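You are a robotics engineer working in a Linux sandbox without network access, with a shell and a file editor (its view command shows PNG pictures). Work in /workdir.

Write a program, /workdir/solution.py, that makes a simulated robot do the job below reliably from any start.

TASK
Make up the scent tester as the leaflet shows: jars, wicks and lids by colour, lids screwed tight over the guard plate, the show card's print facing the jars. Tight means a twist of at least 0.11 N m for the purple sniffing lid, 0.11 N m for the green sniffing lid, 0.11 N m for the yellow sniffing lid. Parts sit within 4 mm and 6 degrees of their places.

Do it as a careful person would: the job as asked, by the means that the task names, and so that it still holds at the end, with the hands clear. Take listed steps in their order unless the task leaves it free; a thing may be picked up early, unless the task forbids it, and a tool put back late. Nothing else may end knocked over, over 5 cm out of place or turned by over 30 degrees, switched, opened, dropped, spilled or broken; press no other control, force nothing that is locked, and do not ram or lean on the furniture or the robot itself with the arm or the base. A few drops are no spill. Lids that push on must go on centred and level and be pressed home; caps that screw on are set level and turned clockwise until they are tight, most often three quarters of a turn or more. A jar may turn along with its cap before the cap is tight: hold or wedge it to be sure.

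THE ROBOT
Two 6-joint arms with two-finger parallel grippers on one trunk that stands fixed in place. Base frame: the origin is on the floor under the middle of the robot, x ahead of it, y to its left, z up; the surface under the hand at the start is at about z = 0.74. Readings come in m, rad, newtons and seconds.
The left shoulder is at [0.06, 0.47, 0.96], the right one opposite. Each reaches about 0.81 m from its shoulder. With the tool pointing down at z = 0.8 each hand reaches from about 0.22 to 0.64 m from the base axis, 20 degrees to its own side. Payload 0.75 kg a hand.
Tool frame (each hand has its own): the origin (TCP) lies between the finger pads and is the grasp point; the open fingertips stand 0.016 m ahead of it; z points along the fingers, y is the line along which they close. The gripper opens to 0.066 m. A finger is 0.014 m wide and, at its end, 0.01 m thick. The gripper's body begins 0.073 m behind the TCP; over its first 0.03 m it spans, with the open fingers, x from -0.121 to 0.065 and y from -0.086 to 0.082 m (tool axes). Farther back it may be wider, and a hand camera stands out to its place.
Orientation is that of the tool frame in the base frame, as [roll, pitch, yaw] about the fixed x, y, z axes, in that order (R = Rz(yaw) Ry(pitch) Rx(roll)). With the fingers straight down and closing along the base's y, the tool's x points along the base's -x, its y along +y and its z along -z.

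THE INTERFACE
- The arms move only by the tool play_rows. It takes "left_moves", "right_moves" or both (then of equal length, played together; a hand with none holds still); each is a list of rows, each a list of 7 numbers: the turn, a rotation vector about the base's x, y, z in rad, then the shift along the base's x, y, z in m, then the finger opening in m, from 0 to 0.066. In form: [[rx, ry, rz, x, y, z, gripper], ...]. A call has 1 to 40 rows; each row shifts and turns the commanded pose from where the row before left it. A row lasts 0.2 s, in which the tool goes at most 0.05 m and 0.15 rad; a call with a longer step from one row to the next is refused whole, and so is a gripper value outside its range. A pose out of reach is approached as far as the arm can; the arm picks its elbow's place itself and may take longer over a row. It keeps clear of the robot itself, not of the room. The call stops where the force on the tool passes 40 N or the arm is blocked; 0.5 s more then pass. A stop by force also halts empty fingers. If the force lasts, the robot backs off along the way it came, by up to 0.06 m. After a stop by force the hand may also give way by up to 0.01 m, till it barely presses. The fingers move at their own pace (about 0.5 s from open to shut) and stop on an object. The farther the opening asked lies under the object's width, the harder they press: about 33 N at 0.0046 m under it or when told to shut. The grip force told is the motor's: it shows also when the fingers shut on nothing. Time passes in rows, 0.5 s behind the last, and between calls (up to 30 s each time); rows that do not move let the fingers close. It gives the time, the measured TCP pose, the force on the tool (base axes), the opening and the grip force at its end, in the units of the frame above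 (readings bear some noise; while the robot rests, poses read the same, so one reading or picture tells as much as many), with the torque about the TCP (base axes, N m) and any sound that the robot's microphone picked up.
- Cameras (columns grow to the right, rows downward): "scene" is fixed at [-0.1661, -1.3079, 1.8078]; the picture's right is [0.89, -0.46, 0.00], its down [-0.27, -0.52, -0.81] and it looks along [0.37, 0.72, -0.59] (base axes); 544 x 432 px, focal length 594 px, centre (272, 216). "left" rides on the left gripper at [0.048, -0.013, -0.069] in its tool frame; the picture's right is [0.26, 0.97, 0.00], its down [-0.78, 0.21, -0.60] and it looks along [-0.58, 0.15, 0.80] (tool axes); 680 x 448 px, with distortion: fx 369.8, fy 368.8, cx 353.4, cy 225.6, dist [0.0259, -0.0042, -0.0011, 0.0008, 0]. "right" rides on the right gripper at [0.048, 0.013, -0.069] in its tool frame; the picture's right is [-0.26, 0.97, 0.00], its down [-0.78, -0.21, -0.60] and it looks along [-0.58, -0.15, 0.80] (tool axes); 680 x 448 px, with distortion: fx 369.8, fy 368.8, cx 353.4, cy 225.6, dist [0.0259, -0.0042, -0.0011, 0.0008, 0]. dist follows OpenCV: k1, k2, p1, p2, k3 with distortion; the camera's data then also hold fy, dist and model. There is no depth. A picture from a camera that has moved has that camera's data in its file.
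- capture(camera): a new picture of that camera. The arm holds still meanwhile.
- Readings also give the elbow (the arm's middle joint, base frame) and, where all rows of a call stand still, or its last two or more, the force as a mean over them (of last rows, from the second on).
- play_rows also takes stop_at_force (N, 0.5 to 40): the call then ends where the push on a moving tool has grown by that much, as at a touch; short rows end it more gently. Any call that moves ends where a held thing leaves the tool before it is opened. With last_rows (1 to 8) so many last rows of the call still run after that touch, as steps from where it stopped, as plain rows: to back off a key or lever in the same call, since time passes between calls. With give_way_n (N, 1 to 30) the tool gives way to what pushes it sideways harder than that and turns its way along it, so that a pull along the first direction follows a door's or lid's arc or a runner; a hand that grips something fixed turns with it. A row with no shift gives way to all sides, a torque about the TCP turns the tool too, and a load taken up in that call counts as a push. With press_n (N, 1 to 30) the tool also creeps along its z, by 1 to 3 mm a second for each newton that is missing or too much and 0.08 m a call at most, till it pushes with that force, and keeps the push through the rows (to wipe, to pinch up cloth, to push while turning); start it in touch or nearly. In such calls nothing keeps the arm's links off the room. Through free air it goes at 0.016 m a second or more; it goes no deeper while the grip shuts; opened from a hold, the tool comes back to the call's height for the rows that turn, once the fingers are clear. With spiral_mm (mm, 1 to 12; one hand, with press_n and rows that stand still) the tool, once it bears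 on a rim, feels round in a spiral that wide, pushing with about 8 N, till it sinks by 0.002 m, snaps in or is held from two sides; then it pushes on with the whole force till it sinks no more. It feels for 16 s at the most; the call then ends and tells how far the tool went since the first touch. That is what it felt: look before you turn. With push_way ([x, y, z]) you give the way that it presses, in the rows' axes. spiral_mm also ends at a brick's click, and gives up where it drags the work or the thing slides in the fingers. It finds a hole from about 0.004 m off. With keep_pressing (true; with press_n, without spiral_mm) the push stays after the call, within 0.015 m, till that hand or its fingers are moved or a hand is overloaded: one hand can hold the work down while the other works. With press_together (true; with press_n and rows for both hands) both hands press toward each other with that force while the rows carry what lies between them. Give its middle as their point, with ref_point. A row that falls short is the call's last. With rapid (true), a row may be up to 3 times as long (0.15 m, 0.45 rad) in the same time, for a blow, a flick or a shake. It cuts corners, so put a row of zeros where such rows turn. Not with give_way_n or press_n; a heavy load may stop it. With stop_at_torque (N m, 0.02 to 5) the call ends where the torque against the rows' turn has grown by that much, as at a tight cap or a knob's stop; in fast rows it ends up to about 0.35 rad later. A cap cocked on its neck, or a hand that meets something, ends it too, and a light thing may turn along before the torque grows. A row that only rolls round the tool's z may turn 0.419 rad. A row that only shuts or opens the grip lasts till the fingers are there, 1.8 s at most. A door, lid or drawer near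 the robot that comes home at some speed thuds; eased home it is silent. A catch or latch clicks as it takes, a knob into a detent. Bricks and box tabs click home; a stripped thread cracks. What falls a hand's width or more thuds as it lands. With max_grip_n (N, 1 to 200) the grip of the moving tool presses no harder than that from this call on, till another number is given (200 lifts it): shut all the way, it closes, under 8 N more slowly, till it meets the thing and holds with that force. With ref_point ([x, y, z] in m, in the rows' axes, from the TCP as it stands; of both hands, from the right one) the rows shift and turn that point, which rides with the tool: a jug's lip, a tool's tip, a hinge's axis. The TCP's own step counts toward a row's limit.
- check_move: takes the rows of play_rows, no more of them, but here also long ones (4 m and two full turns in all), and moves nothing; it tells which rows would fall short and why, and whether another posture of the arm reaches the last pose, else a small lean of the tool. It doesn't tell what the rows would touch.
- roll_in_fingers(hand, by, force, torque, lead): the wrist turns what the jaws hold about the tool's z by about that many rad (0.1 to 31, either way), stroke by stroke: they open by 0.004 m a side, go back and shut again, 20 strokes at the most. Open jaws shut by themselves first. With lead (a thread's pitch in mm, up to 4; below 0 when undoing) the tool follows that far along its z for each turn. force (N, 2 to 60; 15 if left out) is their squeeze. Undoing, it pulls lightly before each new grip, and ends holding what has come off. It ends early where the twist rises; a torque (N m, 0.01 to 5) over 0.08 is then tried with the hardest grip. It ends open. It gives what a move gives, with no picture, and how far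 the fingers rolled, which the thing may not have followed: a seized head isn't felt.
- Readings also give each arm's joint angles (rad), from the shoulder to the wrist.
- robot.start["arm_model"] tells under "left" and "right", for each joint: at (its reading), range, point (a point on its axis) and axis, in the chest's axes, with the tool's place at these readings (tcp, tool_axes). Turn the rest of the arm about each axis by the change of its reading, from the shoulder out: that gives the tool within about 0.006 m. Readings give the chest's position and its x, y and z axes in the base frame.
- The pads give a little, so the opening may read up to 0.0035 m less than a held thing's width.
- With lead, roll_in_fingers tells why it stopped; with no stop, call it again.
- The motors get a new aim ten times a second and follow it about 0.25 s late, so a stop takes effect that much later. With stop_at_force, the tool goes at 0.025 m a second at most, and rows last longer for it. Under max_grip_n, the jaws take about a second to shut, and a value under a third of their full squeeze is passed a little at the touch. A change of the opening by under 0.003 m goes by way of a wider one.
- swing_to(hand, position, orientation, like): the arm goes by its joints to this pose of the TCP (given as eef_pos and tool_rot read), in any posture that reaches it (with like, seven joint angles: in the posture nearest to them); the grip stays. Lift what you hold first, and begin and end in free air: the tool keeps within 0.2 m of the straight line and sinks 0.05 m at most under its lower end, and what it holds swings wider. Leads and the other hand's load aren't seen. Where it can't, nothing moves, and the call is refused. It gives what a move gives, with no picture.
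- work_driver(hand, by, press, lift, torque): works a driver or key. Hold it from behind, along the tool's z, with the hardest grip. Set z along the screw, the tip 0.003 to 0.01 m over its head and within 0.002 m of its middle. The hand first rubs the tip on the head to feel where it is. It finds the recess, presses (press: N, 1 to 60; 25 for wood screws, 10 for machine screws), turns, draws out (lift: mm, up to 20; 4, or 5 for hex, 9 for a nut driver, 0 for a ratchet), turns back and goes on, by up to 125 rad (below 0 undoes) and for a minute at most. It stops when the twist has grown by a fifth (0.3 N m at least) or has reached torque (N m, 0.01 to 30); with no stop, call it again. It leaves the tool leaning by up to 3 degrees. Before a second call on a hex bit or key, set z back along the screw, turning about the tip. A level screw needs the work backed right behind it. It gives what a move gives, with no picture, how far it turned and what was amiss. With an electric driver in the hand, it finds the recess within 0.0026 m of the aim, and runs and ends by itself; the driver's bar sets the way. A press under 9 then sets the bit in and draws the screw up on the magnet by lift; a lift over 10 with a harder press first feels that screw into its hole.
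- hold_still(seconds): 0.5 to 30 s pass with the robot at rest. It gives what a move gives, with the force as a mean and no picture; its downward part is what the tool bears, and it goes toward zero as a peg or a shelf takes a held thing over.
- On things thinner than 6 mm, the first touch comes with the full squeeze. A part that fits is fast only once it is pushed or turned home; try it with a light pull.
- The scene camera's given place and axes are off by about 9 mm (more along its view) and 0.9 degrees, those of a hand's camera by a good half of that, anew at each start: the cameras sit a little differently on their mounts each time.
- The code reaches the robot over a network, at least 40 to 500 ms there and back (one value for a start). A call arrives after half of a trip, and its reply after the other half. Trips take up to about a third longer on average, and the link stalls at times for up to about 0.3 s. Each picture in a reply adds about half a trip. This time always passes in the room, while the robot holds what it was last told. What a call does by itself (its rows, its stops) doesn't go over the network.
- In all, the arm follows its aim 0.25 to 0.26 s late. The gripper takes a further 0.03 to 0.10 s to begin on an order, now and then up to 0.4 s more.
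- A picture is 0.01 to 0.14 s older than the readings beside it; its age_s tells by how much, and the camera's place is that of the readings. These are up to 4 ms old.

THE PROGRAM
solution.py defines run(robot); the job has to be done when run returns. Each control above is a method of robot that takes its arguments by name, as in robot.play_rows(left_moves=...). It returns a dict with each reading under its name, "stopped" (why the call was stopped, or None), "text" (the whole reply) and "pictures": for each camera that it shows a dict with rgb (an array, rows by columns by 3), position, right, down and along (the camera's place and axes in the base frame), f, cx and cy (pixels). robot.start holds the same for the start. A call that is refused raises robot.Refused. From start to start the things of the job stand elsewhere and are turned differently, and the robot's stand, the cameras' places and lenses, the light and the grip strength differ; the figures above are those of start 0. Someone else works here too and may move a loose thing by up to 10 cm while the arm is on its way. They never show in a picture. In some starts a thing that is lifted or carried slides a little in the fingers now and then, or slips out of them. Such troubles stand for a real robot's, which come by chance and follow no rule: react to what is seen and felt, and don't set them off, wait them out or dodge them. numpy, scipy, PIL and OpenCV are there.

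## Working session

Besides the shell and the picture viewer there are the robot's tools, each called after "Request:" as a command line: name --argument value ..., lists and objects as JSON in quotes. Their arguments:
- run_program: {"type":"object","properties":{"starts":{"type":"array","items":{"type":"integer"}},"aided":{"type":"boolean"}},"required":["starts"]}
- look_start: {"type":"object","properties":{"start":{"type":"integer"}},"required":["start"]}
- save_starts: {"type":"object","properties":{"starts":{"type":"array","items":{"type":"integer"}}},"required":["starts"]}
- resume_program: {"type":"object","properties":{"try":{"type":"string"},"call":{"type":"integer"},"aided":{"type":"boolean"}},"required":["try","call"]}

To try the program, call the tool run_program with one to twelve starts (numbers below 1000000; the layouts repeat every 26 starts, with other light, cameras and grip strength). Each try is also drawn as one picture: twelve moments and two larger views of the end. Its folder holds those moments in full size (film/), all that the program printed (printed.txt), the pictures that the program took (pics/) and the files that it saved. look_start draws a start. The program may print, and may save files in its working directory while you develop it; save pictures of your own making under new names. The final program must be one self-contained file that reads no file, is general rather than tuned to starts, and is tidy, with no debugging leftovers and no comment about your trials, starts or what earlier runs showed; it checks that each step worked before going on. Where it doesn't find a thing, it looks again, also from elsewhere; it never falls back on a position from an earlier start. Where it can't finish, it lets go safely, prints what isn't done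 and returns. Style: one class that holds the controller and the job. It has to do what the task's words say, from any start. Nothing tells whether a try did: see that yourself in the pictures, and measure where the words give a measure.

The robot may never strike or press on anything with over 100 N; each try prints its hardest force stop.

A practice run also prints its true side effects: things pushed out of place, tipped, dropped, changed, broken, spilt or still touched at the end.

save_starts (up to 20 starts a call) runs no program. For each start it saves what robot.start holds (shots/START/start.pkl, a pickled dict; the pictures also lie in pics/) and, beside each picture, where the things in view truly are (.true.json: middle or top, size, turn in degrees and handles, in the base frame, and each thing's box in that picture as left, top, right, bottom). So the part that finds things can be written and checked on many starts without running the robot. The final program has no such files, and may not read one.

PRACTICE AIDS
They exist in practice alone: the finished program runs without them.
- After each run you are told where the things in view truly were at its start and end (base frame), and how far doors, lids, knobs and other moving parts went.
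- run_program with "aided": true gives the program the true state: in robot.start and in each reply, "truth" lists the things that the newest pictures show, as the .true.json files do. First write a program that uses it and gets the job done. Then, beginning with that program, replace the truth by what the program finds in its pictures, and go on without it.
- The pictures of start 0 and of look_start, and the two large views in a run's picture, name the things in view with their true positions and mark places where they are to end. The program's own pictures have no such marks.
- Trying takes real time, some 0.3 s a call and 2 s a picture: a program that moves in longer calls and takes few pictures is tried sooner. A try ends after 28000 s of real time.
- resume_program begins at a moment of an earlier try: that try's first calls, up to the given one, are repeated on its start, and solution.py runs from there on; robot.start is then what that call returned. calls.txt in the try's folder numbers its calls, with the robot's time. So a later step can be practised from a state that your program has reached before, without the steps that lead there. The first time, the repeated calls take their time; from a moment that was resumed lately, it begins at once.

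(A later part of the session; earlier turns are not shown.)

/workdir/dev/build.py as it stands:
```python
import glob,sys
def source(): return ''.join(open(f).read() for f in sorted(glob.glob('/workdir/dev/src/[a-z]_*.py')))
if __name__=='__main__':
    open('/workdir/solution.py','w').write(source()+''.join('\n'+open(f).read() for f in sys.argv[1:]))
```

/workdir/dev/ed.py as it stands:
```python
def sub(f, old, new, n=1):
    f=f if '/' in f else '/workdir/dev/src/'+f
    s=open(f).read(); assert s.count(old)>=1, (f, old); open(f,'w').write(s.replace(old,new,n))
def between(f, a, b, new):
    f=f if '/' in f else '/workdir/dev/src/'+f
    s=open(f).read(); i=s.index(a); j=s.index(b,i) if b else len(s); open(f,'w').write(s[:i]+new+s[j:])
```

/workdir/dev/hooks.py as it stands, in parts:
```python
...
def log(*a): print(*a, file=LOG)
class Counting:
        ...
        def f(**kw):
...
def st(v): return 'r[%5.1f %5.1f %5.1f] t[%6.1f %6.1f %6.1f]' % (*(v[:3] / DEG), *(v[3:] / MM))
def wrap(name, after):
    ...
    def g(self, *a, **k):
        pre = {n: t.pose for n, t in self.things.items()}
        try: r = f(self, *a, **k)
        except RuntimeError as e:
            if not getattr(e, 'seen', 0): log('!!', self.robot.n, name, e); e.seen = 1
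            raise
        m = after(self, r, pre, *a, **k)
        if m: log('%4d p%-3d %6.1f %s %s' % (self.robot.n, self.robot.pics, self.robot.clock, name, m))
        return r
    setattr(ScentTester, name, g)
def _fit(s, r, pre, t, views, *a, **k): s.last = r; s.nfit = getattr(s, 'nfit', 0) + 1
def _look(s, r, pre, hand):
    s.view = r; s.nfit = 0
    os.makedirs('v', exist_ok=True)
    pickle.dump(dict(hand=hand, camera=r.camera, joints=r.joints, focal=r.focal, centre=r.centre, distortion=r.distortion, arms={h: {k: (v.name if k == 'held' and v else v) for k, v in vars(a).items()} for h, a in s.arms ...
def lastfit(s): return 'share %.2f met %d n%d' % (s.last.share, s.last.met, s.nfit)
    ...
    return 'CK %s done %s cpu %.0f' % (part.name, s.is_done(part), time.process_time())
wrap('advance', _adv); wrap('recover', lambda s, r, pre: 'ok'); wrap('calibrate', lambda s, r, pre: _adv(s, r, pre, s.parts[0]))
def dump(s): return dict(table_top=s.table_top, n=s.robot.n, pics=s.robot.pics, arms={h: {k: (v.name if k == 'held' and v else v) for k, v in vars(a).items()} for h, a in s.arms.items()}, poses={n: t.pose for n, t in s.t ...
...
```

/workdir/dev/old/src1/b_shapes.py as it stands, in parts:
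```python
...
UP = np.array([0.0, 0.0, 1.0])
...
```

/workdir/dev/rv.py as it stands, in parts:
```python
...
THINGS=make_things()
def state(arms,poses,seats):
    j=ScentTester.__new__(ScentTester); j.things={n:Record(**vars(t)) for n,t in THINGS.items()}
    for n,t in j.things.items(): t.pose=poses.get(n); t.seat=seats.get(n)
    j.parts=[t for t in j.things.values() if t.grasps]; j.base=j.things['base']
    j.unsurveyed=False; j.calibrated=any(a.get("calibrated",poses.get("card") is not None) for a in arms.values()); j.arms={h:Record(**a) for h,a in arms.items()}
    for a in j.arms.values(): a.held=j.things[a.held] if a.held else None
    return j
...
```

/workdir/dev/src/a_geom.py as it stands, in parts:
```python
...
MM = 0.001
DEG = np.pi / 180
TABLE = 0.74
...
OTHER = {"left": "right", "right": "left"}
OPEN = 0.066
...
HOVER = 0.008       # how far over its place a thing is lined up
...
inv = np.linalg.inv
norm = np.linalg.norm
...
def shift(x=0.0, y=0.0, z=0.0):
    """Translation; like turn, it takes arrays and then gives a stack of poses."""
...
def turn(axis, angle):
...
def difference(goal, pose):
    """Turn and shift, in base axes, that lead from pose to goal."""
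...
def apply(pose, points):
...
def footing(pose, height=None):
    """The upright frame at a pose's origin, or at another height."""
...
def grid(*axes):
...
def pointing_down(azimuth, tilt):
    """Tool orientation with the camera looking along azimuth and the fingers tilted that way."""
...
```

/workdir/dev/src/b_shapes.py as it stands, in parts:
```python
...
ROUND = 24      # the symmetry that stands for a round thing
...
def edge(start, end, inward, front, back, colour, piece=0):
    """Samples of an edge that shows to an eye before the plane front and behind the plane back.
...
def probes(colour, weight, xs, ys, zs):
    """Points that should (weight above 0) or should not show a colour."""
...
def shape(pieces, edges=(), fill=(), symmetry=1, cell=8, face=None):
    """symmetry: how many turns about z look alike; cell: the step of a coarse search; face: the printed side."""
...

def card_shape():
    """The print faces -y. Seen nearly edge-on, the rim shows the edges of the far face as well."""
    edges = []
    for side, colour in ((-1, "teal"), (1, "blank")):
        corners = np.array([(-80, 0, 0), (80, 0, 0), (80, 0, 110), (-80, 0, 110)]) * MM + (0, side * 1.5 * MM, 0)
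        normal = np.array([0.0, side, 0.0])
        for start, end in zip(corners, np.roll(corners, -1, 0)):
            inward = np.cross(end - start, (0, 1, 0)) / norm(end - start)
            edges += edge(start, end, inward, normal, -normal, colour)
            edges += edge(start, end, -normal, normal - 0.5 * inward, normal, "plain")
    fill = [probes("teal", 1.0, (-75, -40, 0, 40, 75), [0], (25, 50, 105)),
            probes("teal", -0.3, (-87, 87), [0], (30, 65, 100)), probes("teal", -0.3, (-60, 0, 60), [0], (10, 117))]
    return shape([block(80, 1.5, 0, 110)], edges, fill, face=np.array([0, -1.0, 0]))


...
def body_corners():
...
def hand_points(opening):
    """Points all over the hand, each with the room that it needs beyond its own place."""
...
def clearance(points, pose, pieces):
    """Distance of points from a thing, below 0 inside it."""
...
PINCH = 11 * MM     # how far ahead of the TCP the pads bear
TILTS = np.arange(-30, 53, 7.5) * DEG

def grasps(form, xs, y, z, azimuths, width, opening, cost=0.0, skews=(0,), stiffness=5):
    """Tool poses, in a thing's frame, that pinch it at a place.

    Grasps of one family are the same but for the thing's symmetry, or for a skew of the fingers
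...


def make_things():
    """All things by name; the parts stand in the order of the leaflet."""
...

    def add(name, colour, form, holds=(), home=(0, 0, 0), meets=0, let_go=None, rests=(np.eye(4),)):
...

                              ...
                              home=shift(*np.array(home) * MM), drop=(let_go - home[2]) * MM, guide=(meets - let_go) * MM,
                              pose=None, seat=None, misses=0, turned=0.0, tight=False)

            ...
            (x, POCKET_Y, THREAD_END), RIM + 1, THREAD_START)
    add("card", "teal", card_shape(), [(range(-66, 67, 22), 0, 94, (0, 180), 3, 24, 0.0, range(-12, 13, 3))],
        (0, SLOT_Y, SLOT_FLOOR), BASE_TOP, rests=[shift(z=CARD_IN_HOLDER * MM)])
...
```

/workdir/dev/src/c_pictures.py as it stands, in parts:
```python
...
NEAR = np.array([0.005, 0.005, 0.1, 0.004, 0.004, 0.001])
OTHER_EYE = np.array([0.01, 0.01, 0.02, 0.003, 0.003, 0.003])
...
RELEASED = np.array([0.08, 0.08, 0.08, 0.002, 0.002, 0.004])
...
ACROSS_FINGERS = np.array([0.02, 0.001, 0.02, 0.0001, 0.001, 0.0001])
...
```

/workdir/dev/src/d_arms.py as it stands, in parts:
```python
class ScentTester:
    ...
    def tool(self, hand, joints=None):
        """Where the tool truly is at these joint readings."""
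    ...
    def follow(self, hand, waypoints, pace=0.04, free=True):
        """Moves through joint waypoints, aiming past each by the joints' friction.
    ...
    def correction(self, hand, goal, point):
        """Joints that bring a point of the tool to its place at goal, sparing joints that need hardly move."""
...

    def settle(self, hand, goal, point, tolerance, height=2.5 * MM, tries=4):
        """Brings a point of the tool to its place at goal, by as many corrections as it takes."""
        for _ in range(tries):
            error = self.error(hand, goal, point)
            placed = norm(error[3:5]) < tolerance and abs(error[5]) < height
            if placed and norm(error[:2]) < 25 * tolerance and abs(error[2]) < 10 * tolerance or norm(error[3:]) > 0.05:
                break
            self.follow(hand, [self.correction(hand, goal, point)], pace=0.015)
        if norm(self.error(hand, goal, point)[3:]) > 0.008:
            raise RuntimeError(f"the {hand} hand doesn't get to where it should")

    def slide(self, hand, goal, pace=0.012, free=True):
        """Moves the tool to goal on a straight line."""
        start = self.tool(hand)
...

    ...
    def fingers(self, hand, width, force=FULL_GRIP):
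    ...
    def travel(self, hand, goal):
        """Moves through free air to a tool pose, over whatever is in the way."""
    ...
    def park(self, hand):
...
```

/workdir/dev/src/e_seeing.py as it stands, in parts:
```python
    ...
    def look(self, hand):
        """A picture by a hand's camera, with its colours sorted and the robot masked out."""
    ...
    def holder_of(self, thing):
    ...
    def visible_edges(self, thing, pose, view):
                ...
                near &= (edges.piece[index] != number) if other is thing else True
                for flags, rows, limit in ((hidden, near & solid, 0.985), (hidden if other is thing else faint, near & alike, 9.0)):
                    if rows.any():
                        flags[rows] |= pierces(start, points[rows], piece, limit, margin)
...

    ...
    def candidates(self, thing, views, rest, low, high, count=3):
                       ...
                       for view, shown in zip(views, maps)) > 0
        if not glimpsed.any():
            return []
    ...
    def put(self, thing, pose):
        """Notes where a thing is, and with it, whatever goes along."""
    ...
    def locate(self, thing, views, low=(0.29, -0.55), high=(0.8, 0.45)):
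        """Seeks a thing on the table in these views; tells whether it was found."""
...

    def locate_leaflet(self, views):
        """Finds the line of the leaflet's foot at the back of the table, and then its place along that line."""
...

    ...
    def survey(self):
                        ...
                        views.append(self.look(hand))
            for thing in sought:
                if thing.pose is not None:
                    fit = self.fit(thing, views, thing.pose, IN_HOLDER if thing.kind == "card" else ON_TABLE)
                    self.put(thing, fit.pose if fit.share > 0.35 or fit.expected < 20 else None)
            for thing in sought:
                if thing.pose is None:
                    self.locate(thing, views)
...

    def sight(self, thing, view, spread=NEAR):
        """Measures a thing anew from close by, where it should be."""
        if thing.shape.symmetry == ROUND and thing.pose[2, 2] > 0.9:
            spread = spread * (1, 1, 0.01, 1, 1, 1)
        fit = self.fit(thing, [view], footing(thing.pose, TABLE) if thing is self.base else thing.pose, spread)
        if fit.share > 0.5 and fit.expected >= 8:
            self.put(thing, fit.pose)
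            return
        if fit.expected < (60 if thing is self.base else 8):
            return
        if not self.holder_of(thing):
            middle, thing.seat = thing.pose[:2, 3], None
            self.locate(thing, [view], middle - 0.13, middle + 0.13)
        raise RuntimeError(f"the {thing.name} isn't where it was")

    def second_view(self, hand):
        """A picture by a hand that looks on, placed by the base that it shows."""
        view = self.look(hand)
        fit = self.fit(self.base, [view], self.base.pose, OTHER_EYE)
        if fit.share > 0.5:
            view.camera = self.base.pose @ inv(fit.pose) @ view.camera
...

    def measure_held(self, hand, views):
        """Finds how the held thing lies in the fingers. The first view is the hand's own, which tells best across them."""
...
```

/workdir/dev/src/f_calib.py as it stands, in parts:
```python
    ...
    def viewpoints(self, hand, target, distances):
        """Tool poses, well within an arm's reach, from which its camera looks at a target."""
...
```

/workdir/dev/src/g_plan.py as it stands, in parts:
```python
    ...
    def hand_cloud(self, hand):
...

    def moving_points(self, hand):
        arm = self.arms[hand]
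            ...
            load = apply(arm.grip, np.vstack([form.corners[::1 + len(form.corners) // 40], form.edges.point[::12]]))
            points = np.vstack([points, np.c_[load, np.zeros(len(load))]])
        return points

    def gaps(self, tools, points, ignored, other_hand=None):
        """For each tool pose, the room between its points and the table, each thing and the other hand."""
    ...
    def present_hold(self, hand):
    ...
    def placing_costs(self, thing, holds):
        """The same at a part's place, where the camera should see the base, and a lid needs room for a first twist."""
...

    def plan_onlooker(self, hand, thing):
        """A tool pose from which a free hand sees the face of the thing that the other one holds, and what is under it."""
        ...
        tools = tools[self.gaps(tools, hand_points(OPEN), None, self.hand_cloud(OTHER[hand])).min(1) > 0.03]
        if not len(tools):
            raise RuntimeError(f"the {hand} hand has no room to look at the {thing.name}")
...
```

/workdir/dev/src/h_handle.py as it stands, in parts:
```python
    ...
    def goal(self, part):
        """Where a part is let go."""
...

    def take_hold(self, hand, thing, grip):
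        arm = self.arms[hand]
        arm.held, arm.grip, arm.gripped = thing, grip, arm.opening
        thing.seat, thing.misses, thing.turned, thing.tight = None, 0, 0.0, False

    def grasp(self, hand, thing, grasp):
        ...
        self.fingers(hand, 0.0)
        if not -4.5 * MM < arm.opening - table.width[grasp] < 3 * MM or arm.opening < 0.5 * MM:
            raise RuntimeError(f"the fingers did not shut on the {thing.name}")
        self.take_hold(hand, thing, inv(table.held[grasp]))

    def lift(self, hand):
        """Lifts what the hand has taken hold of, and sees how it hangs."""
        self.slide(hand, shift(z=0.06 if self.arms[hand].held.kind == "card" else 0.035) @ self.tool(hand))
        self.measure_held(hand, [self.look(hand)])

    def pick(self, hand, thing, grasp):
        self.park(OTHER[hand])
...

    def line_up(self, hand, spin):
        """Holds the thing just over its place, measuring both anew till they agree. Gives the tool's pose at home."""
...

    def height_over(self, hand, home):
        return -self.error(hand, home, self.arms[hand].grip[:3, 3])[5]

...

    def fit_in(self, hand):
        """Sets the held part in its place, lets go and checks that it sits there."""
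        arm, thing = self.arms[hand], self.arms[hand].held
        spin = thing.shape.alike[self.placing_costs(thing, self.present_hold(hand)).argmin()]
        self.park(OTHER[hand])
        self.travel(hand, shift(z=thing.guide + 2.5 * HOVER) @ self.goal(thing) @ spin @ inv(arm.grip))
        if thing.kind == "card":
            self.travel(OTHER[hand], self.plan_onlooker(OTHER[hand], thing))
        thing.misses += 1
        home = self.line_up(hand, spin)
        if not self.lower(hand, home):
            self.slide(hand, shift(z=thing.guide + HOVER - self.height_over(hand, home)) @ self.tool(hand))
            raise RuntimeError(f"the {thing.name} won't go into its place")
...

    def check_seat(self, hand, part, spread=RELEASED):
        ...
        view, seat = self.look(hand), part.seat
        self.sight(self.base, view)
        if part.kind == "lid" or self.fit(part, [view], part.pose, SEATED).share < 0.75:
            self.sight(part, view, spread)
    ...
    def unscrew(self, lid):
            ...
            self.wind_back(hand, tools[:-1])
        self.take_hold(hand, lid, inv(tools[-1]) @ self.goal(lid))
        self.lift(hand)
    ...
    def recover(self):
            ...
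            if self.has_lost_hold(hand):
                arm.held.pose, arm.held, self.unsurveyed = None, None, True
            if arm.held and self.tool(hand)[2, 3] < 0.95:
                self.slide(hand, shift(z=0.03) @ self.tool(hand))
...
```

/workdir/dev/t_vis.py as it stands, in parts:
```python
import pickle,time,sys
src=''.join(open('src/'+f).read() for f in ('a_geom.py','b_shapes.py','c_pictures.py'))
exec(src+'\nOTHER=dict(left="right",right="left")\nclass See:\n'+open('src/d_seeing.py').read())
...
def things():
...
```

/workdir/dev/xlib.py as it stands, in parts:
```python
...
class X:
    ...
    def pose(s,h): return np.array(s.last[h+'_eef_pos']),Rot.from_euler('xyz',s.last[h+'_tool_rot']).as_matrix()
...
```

View /tmp/o.png

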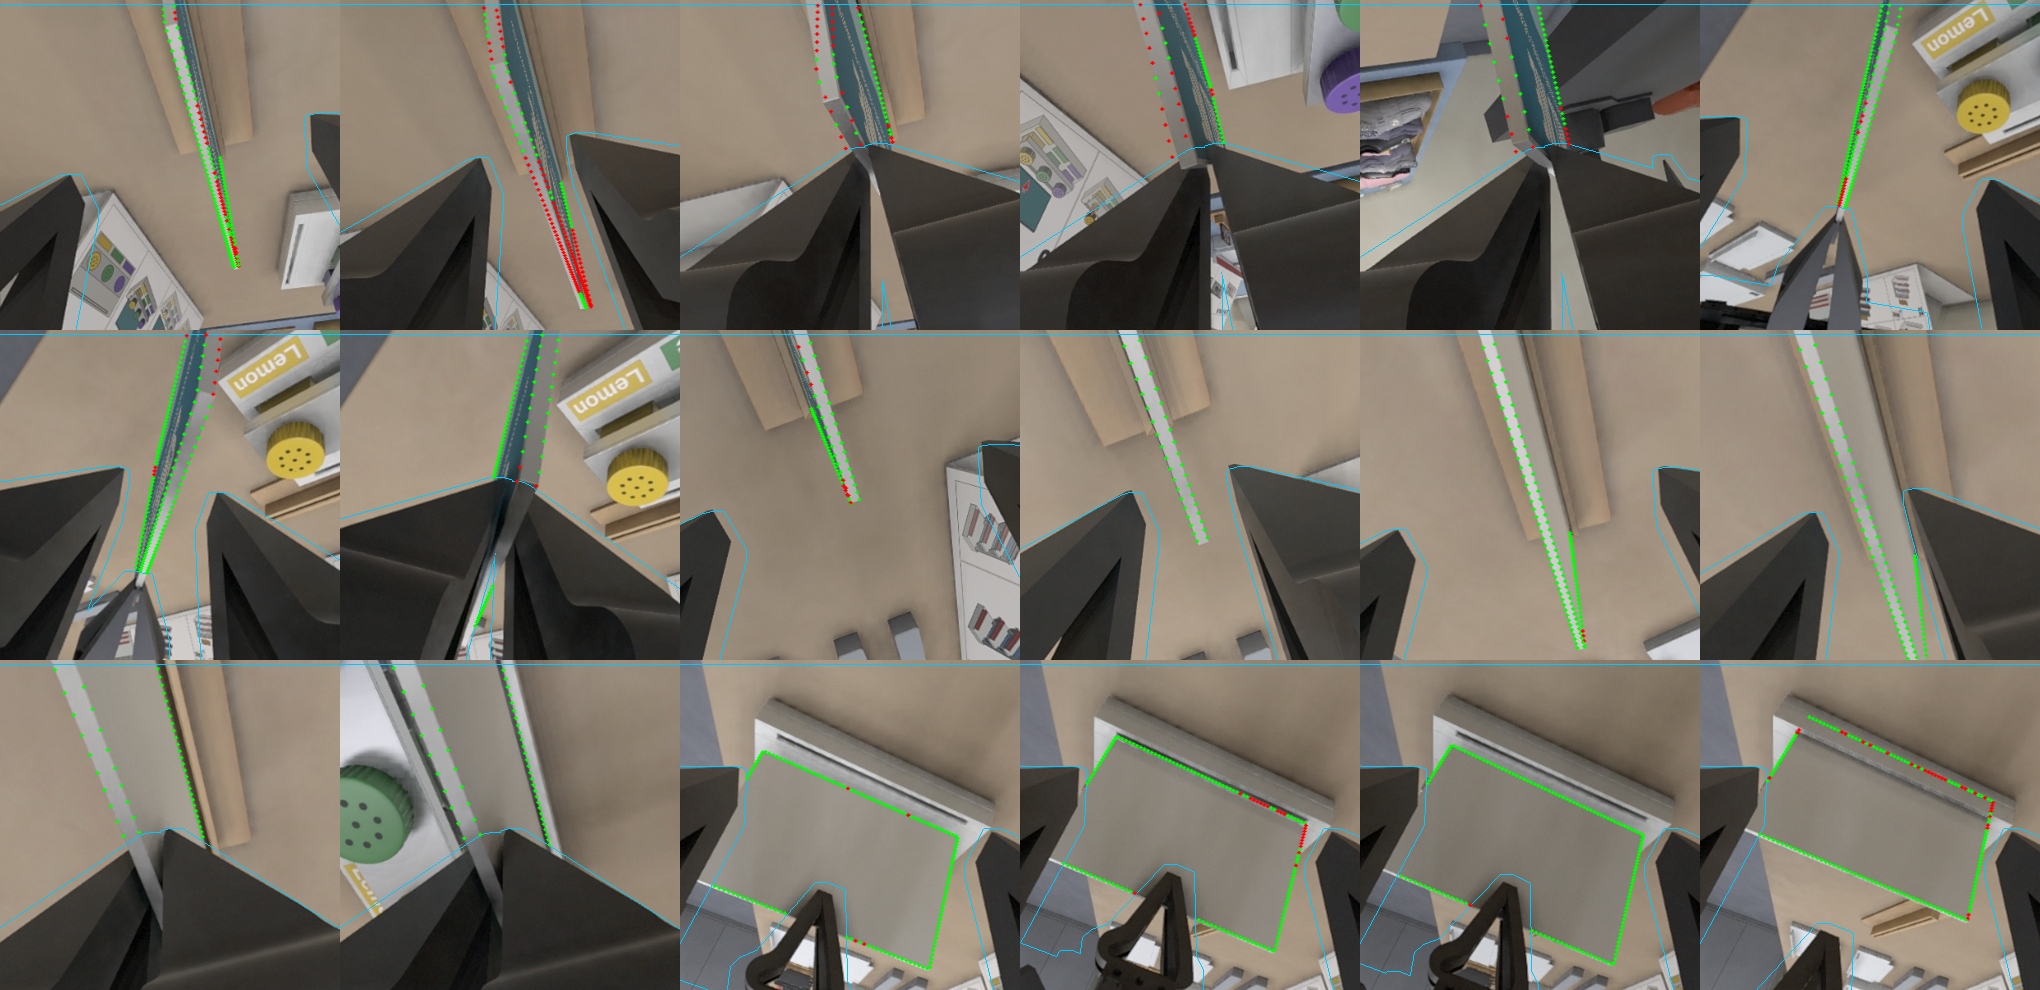

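```bash
cd /workdir/dev; python3 - <<'E'
from ed import *
between('b_shapes.py','def card_shape():','    fill = [probes("teal", 1.0','''def card_shape():
    """The print faces -y; the back is blank and the rim is white."""
    ahead = np.array([0, -1.0, 0])
    front = np.array([(-80, -1.5, 110), (-80, -1.5, 0), (80, -1.5, 0), (80, -1.5, 110), (-80, -1.5, 110)]) * MM
    back = front - 3 * MM * ahead
    edges = edge(*front[3:], -ahead, UP, ahead, "bright") + edge(*back[3:], ahead, UP, -UP, "bright")
    for corners, normal, colour in ((front, ahead, "teal"), (back[:4], -ahead, "blank")):
        for start, end in zip(corners, corners[1:]):
            edges += edge(start, end, np.cross(ahead, end - start), normal, -normal, colour)
''')
sub('b_shapes.py','face=np.array([0, -1.0, 0]))','face=ahead)')
sub('e_seeing.py','''                for flags, rows, limit in ((hidden, near & solid, 0.985), (hidden if other is thing else faint, near & alike, 9.0)):
''','''                for flags, rows, limit in ((hidden, near & solid, 1 - 2.5 * MM / norm(eye)),
                                           (hidden if other is thing else faint, near & alike, 9.0)):
''')
E
python3 t_c3.py > /tmp/b.txt; cat /tmp/b.txt
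```

```text
024_start21 121 right None 0.76 108 143.0 r[ -0.0   0.7  -0.3] t[  -2.5    3.9    0.1]
024_start21 122 right None 0.88 129 147.0 r[  0.0   0.2  -0.1] t[  -0.2   -0.3    0.3]
024_start21 123 right right 0.59 27 46.0 r[ -1.1   0.9   0.8] t[  -2.2   -2.9   -1.1]
024_start21 124 right right 0.76 35 46.0 r[  1.0  -1.5  -1.2] t[   4.3    0.8    1.4]
024_start21 126 right right 0.83 30 36.0 r[  2.2   4.2   0.7] t[  -8.5    3.9    3.6]
024_start21 128 left right 0.89 115 129.0 r[  0.2  -0.4  -0.1] t[  -0.0   -2.3    2.8]
024_start21 129 left right 0.90 119 132.0 r[ -0.4   0.3   0.3] t[  -2.2    2.1    1.3]
024_start21 130 left left 0.98 61 62.0 r[ -0.5  -0.1   0.5] t[   0.4   -1.0   -0.2]
024_start4 112 right None 0.85 55 65.0 r[ -0.0   0.8  -0.7] t[  -1.5   -0.8    0.0]
024_start4 113 right None 1.00 36 36.0 r[  0.0  -0.0   0.1] t[   0.1    0.1   -0.1]
024_start22 111 right None 0.98 111 112.8 r[  0.2   0.4  -0.2] t[  -0.6   -0.7   -0.0]
024_start22 112 right None 1.00 115 114.8 r[  0.0   0.0  -0.0] t[  -0.4   -0.7   -0.1]
024_start22 113 right right 1.00 46 35.8 r[ -0.5  -0.0   0.4] t[  -0.2   -0.8   -0.4]
024_start22 114 right right 1.00 46 35.2 r[ -0.1  -0.5   0.2] t[   0.9    0.0    0.8]
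024_start22 115 left right 1.00 161 145.6 r[ -0.4   0.6   0.1] t[  -3.1    0.3    1.1]
024_start22 117 left right 0.99 148 149.0 r[ -0.2  -0.0  -1.6] t[   0.8   -2.2   -2.2]
024_start22 119 left right 1.00 168 147.6 r[ -1.4  -0.2  -0.4] t[   0.6   -2.1    6.3]
024_start22 122 left None 1.00 147 140.0 r[ -0.7   0.5  -0.6] t[   1.1    1.6   -1.8]
```

View /tmp/o.png

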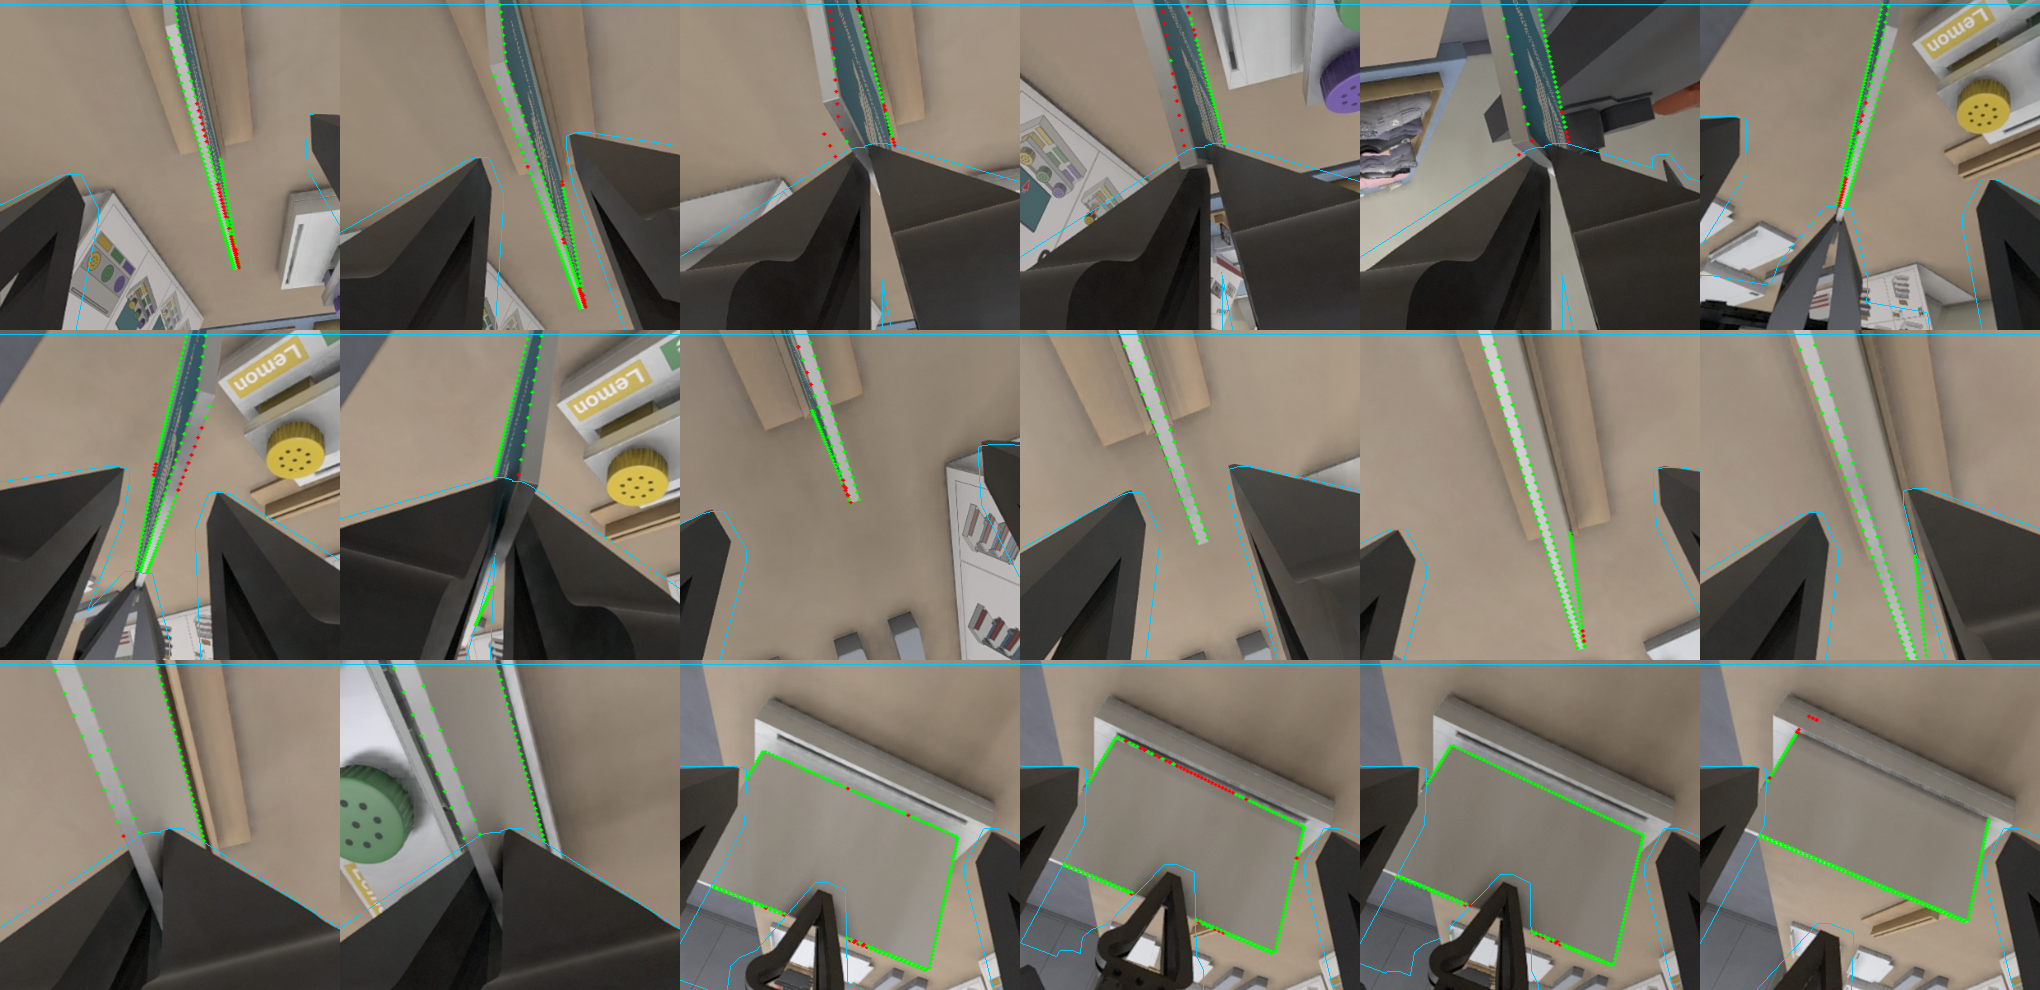

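```bash
cd /workdir/dev; python3 - <<'E'
from ed import *
between('b_shapes.py','def grasps(form','def make_things','''def grasps(form, xs, y, z, azimuths, width, opening, cost=0.0, skews=(0,), easy_skew=5, easy_x=60):
    """Tool poses, in a thing's frame, that pinch it at a place.

    Grasps of one family are the same but for the thing's symmetry, or for a skew of the fingers
    that the thing gives in to when it is lifted."""
    copy, x, azimuth, tilt, skew = grid(range(form.symmetry), xs, azimuths, TILTS, skews)
    lift = 3 * abs(np.sin(tilt)) + (opening / 2 - 4) * abs(np.sin(skew * DEG)) * (z < 12)
    place = shift(z=lift * MM) @ form.alike[copy] @ shift(x * MM, y * MM, z * MM) @ turn("z", azimuth * DEG)
    hand = pointing_down(0, tilt) @ shift(z=-PINCH)
    room = clearance(apply(place @ hand, np.vstack(body_corners()) * (1, 0, 1)), np.eye(4), form.pieces).min(1)
    return dict(pick=place @ turn("x", skew * DEG) @ hand, held=place @ hand,
                family=np.c_[x, 0 * x + y, 0 * x + z, azimuth, tilt], square=skew == 0,
                cost=np.where(room > 3 * MM, cost + (tilt / 0.55) ** 2 + (x / easy_x) ** 2 + (skew / easy_skew) ** 2, np.inf),
                width=np.full(len(x), width * MM), opening=np.full(len(x), opening * MM))


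''')
sub('b_shapes.py','[(range(-66, 67, 22), 0, 94, (0, 180), 3, 24, 0.0, range(-12, 13, 3))]','[(range(-66, 67, 11), 0, 91, (0, 180), 3, 24, 0.0, range(-12, 13, 3), 5, 28)]')
sub('b_shapes.py','pose=None, seat=None, misses=0,','pose=None, seat=None, missed_at=None, misses=0,')
between('d_arms.py','    def settle(self','    def slide(self','''    def settle(self, hand, goal, point, tolerance, height=2.5 * MM, tries=4):
        """Brings a point of the tool to its place at goal, by as many corrections as it takes."""
        for attempt in range(tries + 2):
            error = self.error(hand, goal, point)
            placed = norm(error[3:5]) < tolerance and abs(error[5]) < height
            aligned = norm(error[:2]) < 25 * tolerance and abs(error[2]) < 10 * tolerance
            if placed and aligned or attempt >= tries and norm(error[3:]) < 4 * MM or norm(error[3:]) > 0.05:
                break
            self.follow(hand, [self.correction(hand, goal, point)], pace=0.015)
        if norm(self.error(hand, goal, point)[3:]) > 0.008:
            raise RuntimeError(f"the {hand} hand doesn't get to where it should")

''')
between('e_seeing.py','    def sight(self','    def second_view','''    def sight(self, thing, view, spread=NEAR):
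        """Measures a thing anew from close by, where it should be.

        A view that makes it out badly is passed over if it was missed and then found at this very place before."""
        is_base = thing is self.base
        if thing.shape.symmetry == ROUND and thing.pose[2, 2] > 0.9:
            spread = spread * (1, 1, 0.01, 1, 1, 1)
        fit = self.fit(thing, [view], footing(thing.pose, TABLE) if is_base else thing.pose, spread)
        if fit.share > (0.6 if is_base else 0.5) and fit.expected >= 8:
            self.put(thing, fit.pose)
            return
        confirmed = thing.missed_at is not None and norm(thing.missed_at - thing.pose[:2, 3]) < 6 * MM
        if fit.expected < (60 if is_base else 8) or confirmed and fit.share > 0.2:
            return
        if not self.holder_of(thing):
            thing.missed_at, thing.seat = thing.pose[:2, 3], None
            self.locate(thing, [] if thing.kind == "card" else [view], thing.missed_at - 0.13, thing.missed_at + 0.13)
        raise RuntimeError(f"the {thing.name} isn't where it was")

''')
sub('g_plan.py','''            points = np.vstack([points, np.c_[load, np.zeros(len(load))]])
        return points
''','''            if self.droop(hand) > 5 * MM:
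                load = np.vstack([load, load - self.droop(hand) * self.tool(hand)[2, :3]])
            points = np.vstack([points, np.c_[load, np.zeros(len(load))]])
        return points
''')
sub('g_plan.py','''    def moving_points(self, hand):''','''    def droop(self, hand):
        """How far a corner of a card that is held off its middle would sink if it swung in the fingers."""
        arm = self.arms[hand]
        return 1.2 * abs((inv(arm.grip) @ shift(z=PINCH))[0, 3]) if arm.held.kind == "card" else 0.0

    def moving_points(self, hand):''')
between('g_plan.py','    def plan_onlooker','        if not len(tools):','''    def plan_onlooker(self, hand, thing, descent=0.0):
        """A tool pose from which a free hand sees the face of a thing that the other one is to lower by a descent."""
        target, other = thing.pose[:3, 3] + (0.015 - descent) * UP, self.hand_cloud(OTHER[hand])
        tools = self.viewpoints(hand, target, (0.24, 0.28, 0.32))
        tools = tools[self.gaps(tools, hand_points(OPEN), None, np.vstack([other, other - descent * UP])).min(1) > 0.03]
''')
sub('h_handle.py','''        arm.held, arm.grip, arm.gripped = thing, grip, arm.opening
        thing.seat, thing.misses, thing.turned, thing.tight = None, 0, 0.0, False''','''        arm.held, arm.grip, arm.gripped = thing, grip, min(arm.opening, width - MM)
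        thing.seat, thing.missed_at, thing.misses, thing.turned, thing.tight = None, None, 0, 0.0, False''')
sub('h_handle.py','def take_hold(self, hand, thing, grip):','def take_hold(self, hand, thing, grip, width):')
sub('h_handle.py','self.take_hold(hand, thing, inv(table.held[grasp]))','self.take_hold(hand, thing, inv(table.held[grasp]), table.width[grasp])')
sub('h_handle.py','inv(tools[-1]) @ self.goal(lid))','inv(tools[-1]) @ self.goal(lid), lid.grasps.width[0])')
sub('h_handle.py','table.width[grasp] < 3 * MM','table.width[grasp] < 4 * MM')
sub('h_handle.py','''        self.slide(hand, shift(z=0.06 if self.arms[hand].held.kind == "card" else 0.035) @ self.tool(hand))
''','''        self.slide(hand, shift(z=0.06 if self.arms[hand].held.kind == "card" else 0.035) @ self.tool(hand))
        if self.droop(hand) > 0.02:
            self.travel(hand, shift(z=self.droop(hand) - 0.01) @ self.tool(hand))
''')
between('h_handle.py','    def line_up(self','    def height_over','''    def line_up(self, hand, spin, hover):
        """Holds the thing over its place, measuring both anew till they agree. Gives the tool's pose at home.

        The holding hand sees the card edge-on, so the other one looks on, while the card is well clear of the slot."""
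        arm, thing = self.arms[hand], self.arms[hand].held
        for _ in range(4):
            view, grip = self.look(hand), arm.grip
            self.sight(self.base, view)
            if thing.kind != "card":
                self.measure_held(hand, [view])
            elif hover > HOVER:
                self.measure_held(hand, [view, self.second_view(OTHER[hand])])
            else:
                self.sight(thing, view, ACROSS_FINGERS)
            if norm(difference(arm.grip, grip)[:3]) > 8 * DEG:
                raise RuntimeError(f"the {thing.name} has swung in the fingers")
            home = self.goal(thing) @ spin @ inv(arm.grip)
            above = shift(z=thing.guide + hover) @ home
            error = self.error(hand, above, arm.grip[:3, 3])
            if norm(error[3:]) > 0.025:
                self.slide(hand, above)
            precision = 1.5 if hover > HOVER else 1.0 if thing.kind in ("jar", "wick") else 0.65
            self.settle(hand, above, arm.grip[:3, 3], precision * MM, tries=5)
            if norm(error[3:5]) < 3 * precision * MM and abs(error[5]) < 0.7 * hover and norm(error[:3]) < 1.5 * DEG:
                break
        return home

''')
sub('h_handle.py','if norm(error[3:5]) < 3 * precision * MM and','if norm(error[3:5]) < hover / 4 and')
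between('h_handle.py','    def fit_in(self','        if not self.lower','''    def fit_in(self, hand):
        """Sets the held part in its place, lets go and checks that it sits there."""
        arm, thing = self.arms[hand], self.arms[hand].held
        spin = thing.shape.alike[self.placing_costs(thing, self.present_hold(hand)).argmin()]
        self.park(OTHER[hand])
        self.travel(hand, shift(z=thing.guide + 2.5 * HOVER + self.droop(hand)) @ self.goal(thing) @ spin @ inv(arm.grip))
        if thing.kind == "card":
            self.travel(OTHER[hand], self.plan_onlooker(OTHER[hand], thing, self.droop(hand)))
            self.line_up(hand, spin, 2.5 * HOVER)
        thing.misses += 1
        home = self.line_up(hand, spin, HOVER)
''')
sub('h_handle.py','''        self.sight(self.base, view)
        if part.kind == "lid" or''','''        self.sight(self.base, view, OTHER_EYE if part.kind == "card" else NEAR)
        if part.kind == "lid" or''')
sub('e_seeing.py','''        if not glimpsed.any():''','''        if not np.any(glimpsed):''')
sub('rv.py','j.things={n:Record(**vars(t)) for n,t in THINGS.items()}','j.things={n:Record(**vars(t)) for n,t in THINGS.items()}; j.table_top=None') if 0 else 0
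E
time python3 t_plan.py | sed -E 's/^([0-9]+) .* (cc:.*)/\1 \2/' | tr '\n' ';'
```

```text
0 cc:R7(1) 11s;1 cc:R38(3) 3s;2 cc:R45(4) 5s;3 cc:R0s(2) 5s;4 cc:R52s~23(22) 13s;5 cc:R7s(7) 9s;6 cc:R15(1) 17s;7 cc:R7(1) 7s;8 cc:R30s(4) 13s;9 cc:R15s(3) 13s;10 cc:R-7(1) 10s;11 cc:R30(2) 13s;12 cc:R30(2) 10s;13 cc:R30(2) 12s;14 cc:R0s(1) 18s;15 cc:R30(2) 6s;16 cc:R0(1) 17s;17 cc:R-30~38(11) 17s;18 cc:R0(1) 16s;19 cc:R0(1) 8s;20 cc:R15(1) 15s;21 cc:R30(2) 10s;22 cc:R0(1) 10s;23 cc:R15(1) 10s;24 cc:R15(1) 19s;25 cc:R-30s~38(13) 16s;
real	5m31.273s
user	4m59.733s
sys	0m9.769s
```

```bash
cd /workdir/dev; python3 - <<'E'
from ed import *
sub('e_seeing.py','''    def locate_leaflet(self''','''    def locate_at_home(self, part, views):
        """Seeks a part that has gone missing at its place on the base."""
        fit = self.fit(part, views, self.goal(part) if part.kind == "lid" else self.base.pose @ part.home, RELEASED)
        if fit.share > 0.6 and fit.met > 20:
            part.pose, part.seat = fit.pose, inv(self.base.pose) @ fit.pose

    def locate_leaflet(self''')
sub('e_seeing.py','''            for thing in sought:
                if thing.pose is None:
                    self.locate(thing, views)
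''','''            for thing in sought:
                if thing.pose is None and thing.missed_at is not None and self.base.pose is not None:
                    self.locate_at_home(thing, views)
                if thing.pose is None:
                    self.locate(thing, views)
''')
sub('e_seeing.py','''                if thing.pose is not None:
                    fit = self.fit(thing, views, thing.pose, IN''','''                if thing.pose is not None and thing.seat is None:
                    fit = self.fit(thing, views, thing.pose, IN''')
sub('h_handle.py','''                arm.held.pose, arm.held, self.unsurveyed = None, None, True
''','''                arm.held.missed_at, arm.held.pose = arm.held.pose[:2, 3], None
                arm.held, self.unsurveyed = None, True
''')
sub('/workdir/dev/hooks.py',"wrap('recover',","wrap('locate_at_home', lambda s, r, pre, t, v: '%s %s %s' % (t.name, t.pose is not None, lastfit(s))); wrap('recover',")
sub('/workdir/dev/hooks.py',"log('!!', self.robot.n, name, e)","log('!!', self.robot.n, 'p%d' % self.robot.pics, name, e, getattr(self, 'first', ''))")
sub('/workdir/dev/hooks.py',"def _fit(s, r, pre, t, views, *a, **k): s.last = r; s.nfit = getattr(s, 'nfit', 0) + 1","def _fit(s, r, pre, t, views, *a, **k):\n    s.last = r; s.nfit = getattr(s, 'nfit', 0) + 1\n    if s.nfit == 1: s.first = ''\n    if s.nfit <= 2: s.first += '[%s %.2f/%d]' % (t.name, r.share, r.expected)")
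E
grep -n "^def load" -A3 hooks.py | head -5; python3 build.py hooks.py; python3 - <<'E'
import sys; sys.path.insert(0,'/workdir/dev')
from rv import *
for run,p in (('024_start5',97),('024_start22',122)):
    j,w=view(run,p); f=j.fit(j.base,[w],footing(j.base.pose,TABLE),NEAR); print(f.share,f.met,f.expected,st(difference(f.pose,j.base.pose)))
print(j.locate(j.things['card'],[],np.array([.4,0]),np.array([.5,.1])))
import re
for run in ('024_start21','024_start4'):
    out=[]
    for l in open('/workdir/runs/%s/log.txt'%run):
        m=re.match(r'\s*(\d+) p(\d+)\s+\S+ sight base share (\S+) met (\d+)',l)
        if m and int(m[2])>66 and int(m[2])%2:
            j,w=view(run,int(m[2])); f=j.fit(j.base,[w],footing(j.base.pose,TABLE),NEAR); out.append('%s/%s>%.2f/%d'%(m[3],m[4],f.share,f.met))
    print(' '.join(out))
E
```

```text
81:def load(robot, f):
82-    c = pickle.load(open('/workdir/runs/' + f, 'rb'))
83-    start = robot.start; robot.start = pickle.load(open('/workdir/shots/0/start.pkl', 'rb')); s = ScentTester(robot); robot.start = start
84-    for n, t in s.things.items():
0.6 3 5.0 r[  0.0  -0.0  -0.2] t[  -0.5    0.0    0.0]
0.84 126 150.0 r[ -0.0   0.0   0.1] t[   0.4    0.5   -0.4]
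False
0.99/101>1.00/93 0.98/80>0.99/78 1.00/138>1.00/117 0.99/96>1.00/91 0.99/154>0.98/124 0.98/143>0.98/143 0.90/201>0.98/192 0.94/144>0.95/117 0.85/128>0.95/113 0.81/133>0.93/124 0.93/167>0.99/159 0.99/175>0.99/175 0.99/197>1.00/195 0.96/80>0.99/67 0.91/70>0.92/56 0.80/70>0.95/39 0.70/90>0.92/49 0.84/65>0.91/40 0.83/131>0.84/76
0.76/55>1.00/43 0.70/86>1.00/42 0.98/192>0.98/185 0.97/102>0.97/96 0.98/102>0.99/97 1.00/205>1.00/205 0.97/122>0.97/117 0.92/139>0.92/130 0.99/195>0.99/193 0.99/191>0.99/189 1.00/190>1.00/187 0.98/61>0.98/57 0.97/110>0.99/106 0.92/83>0.92/78 0.87/78>0.86/73 0.98/111>1.00/105
```

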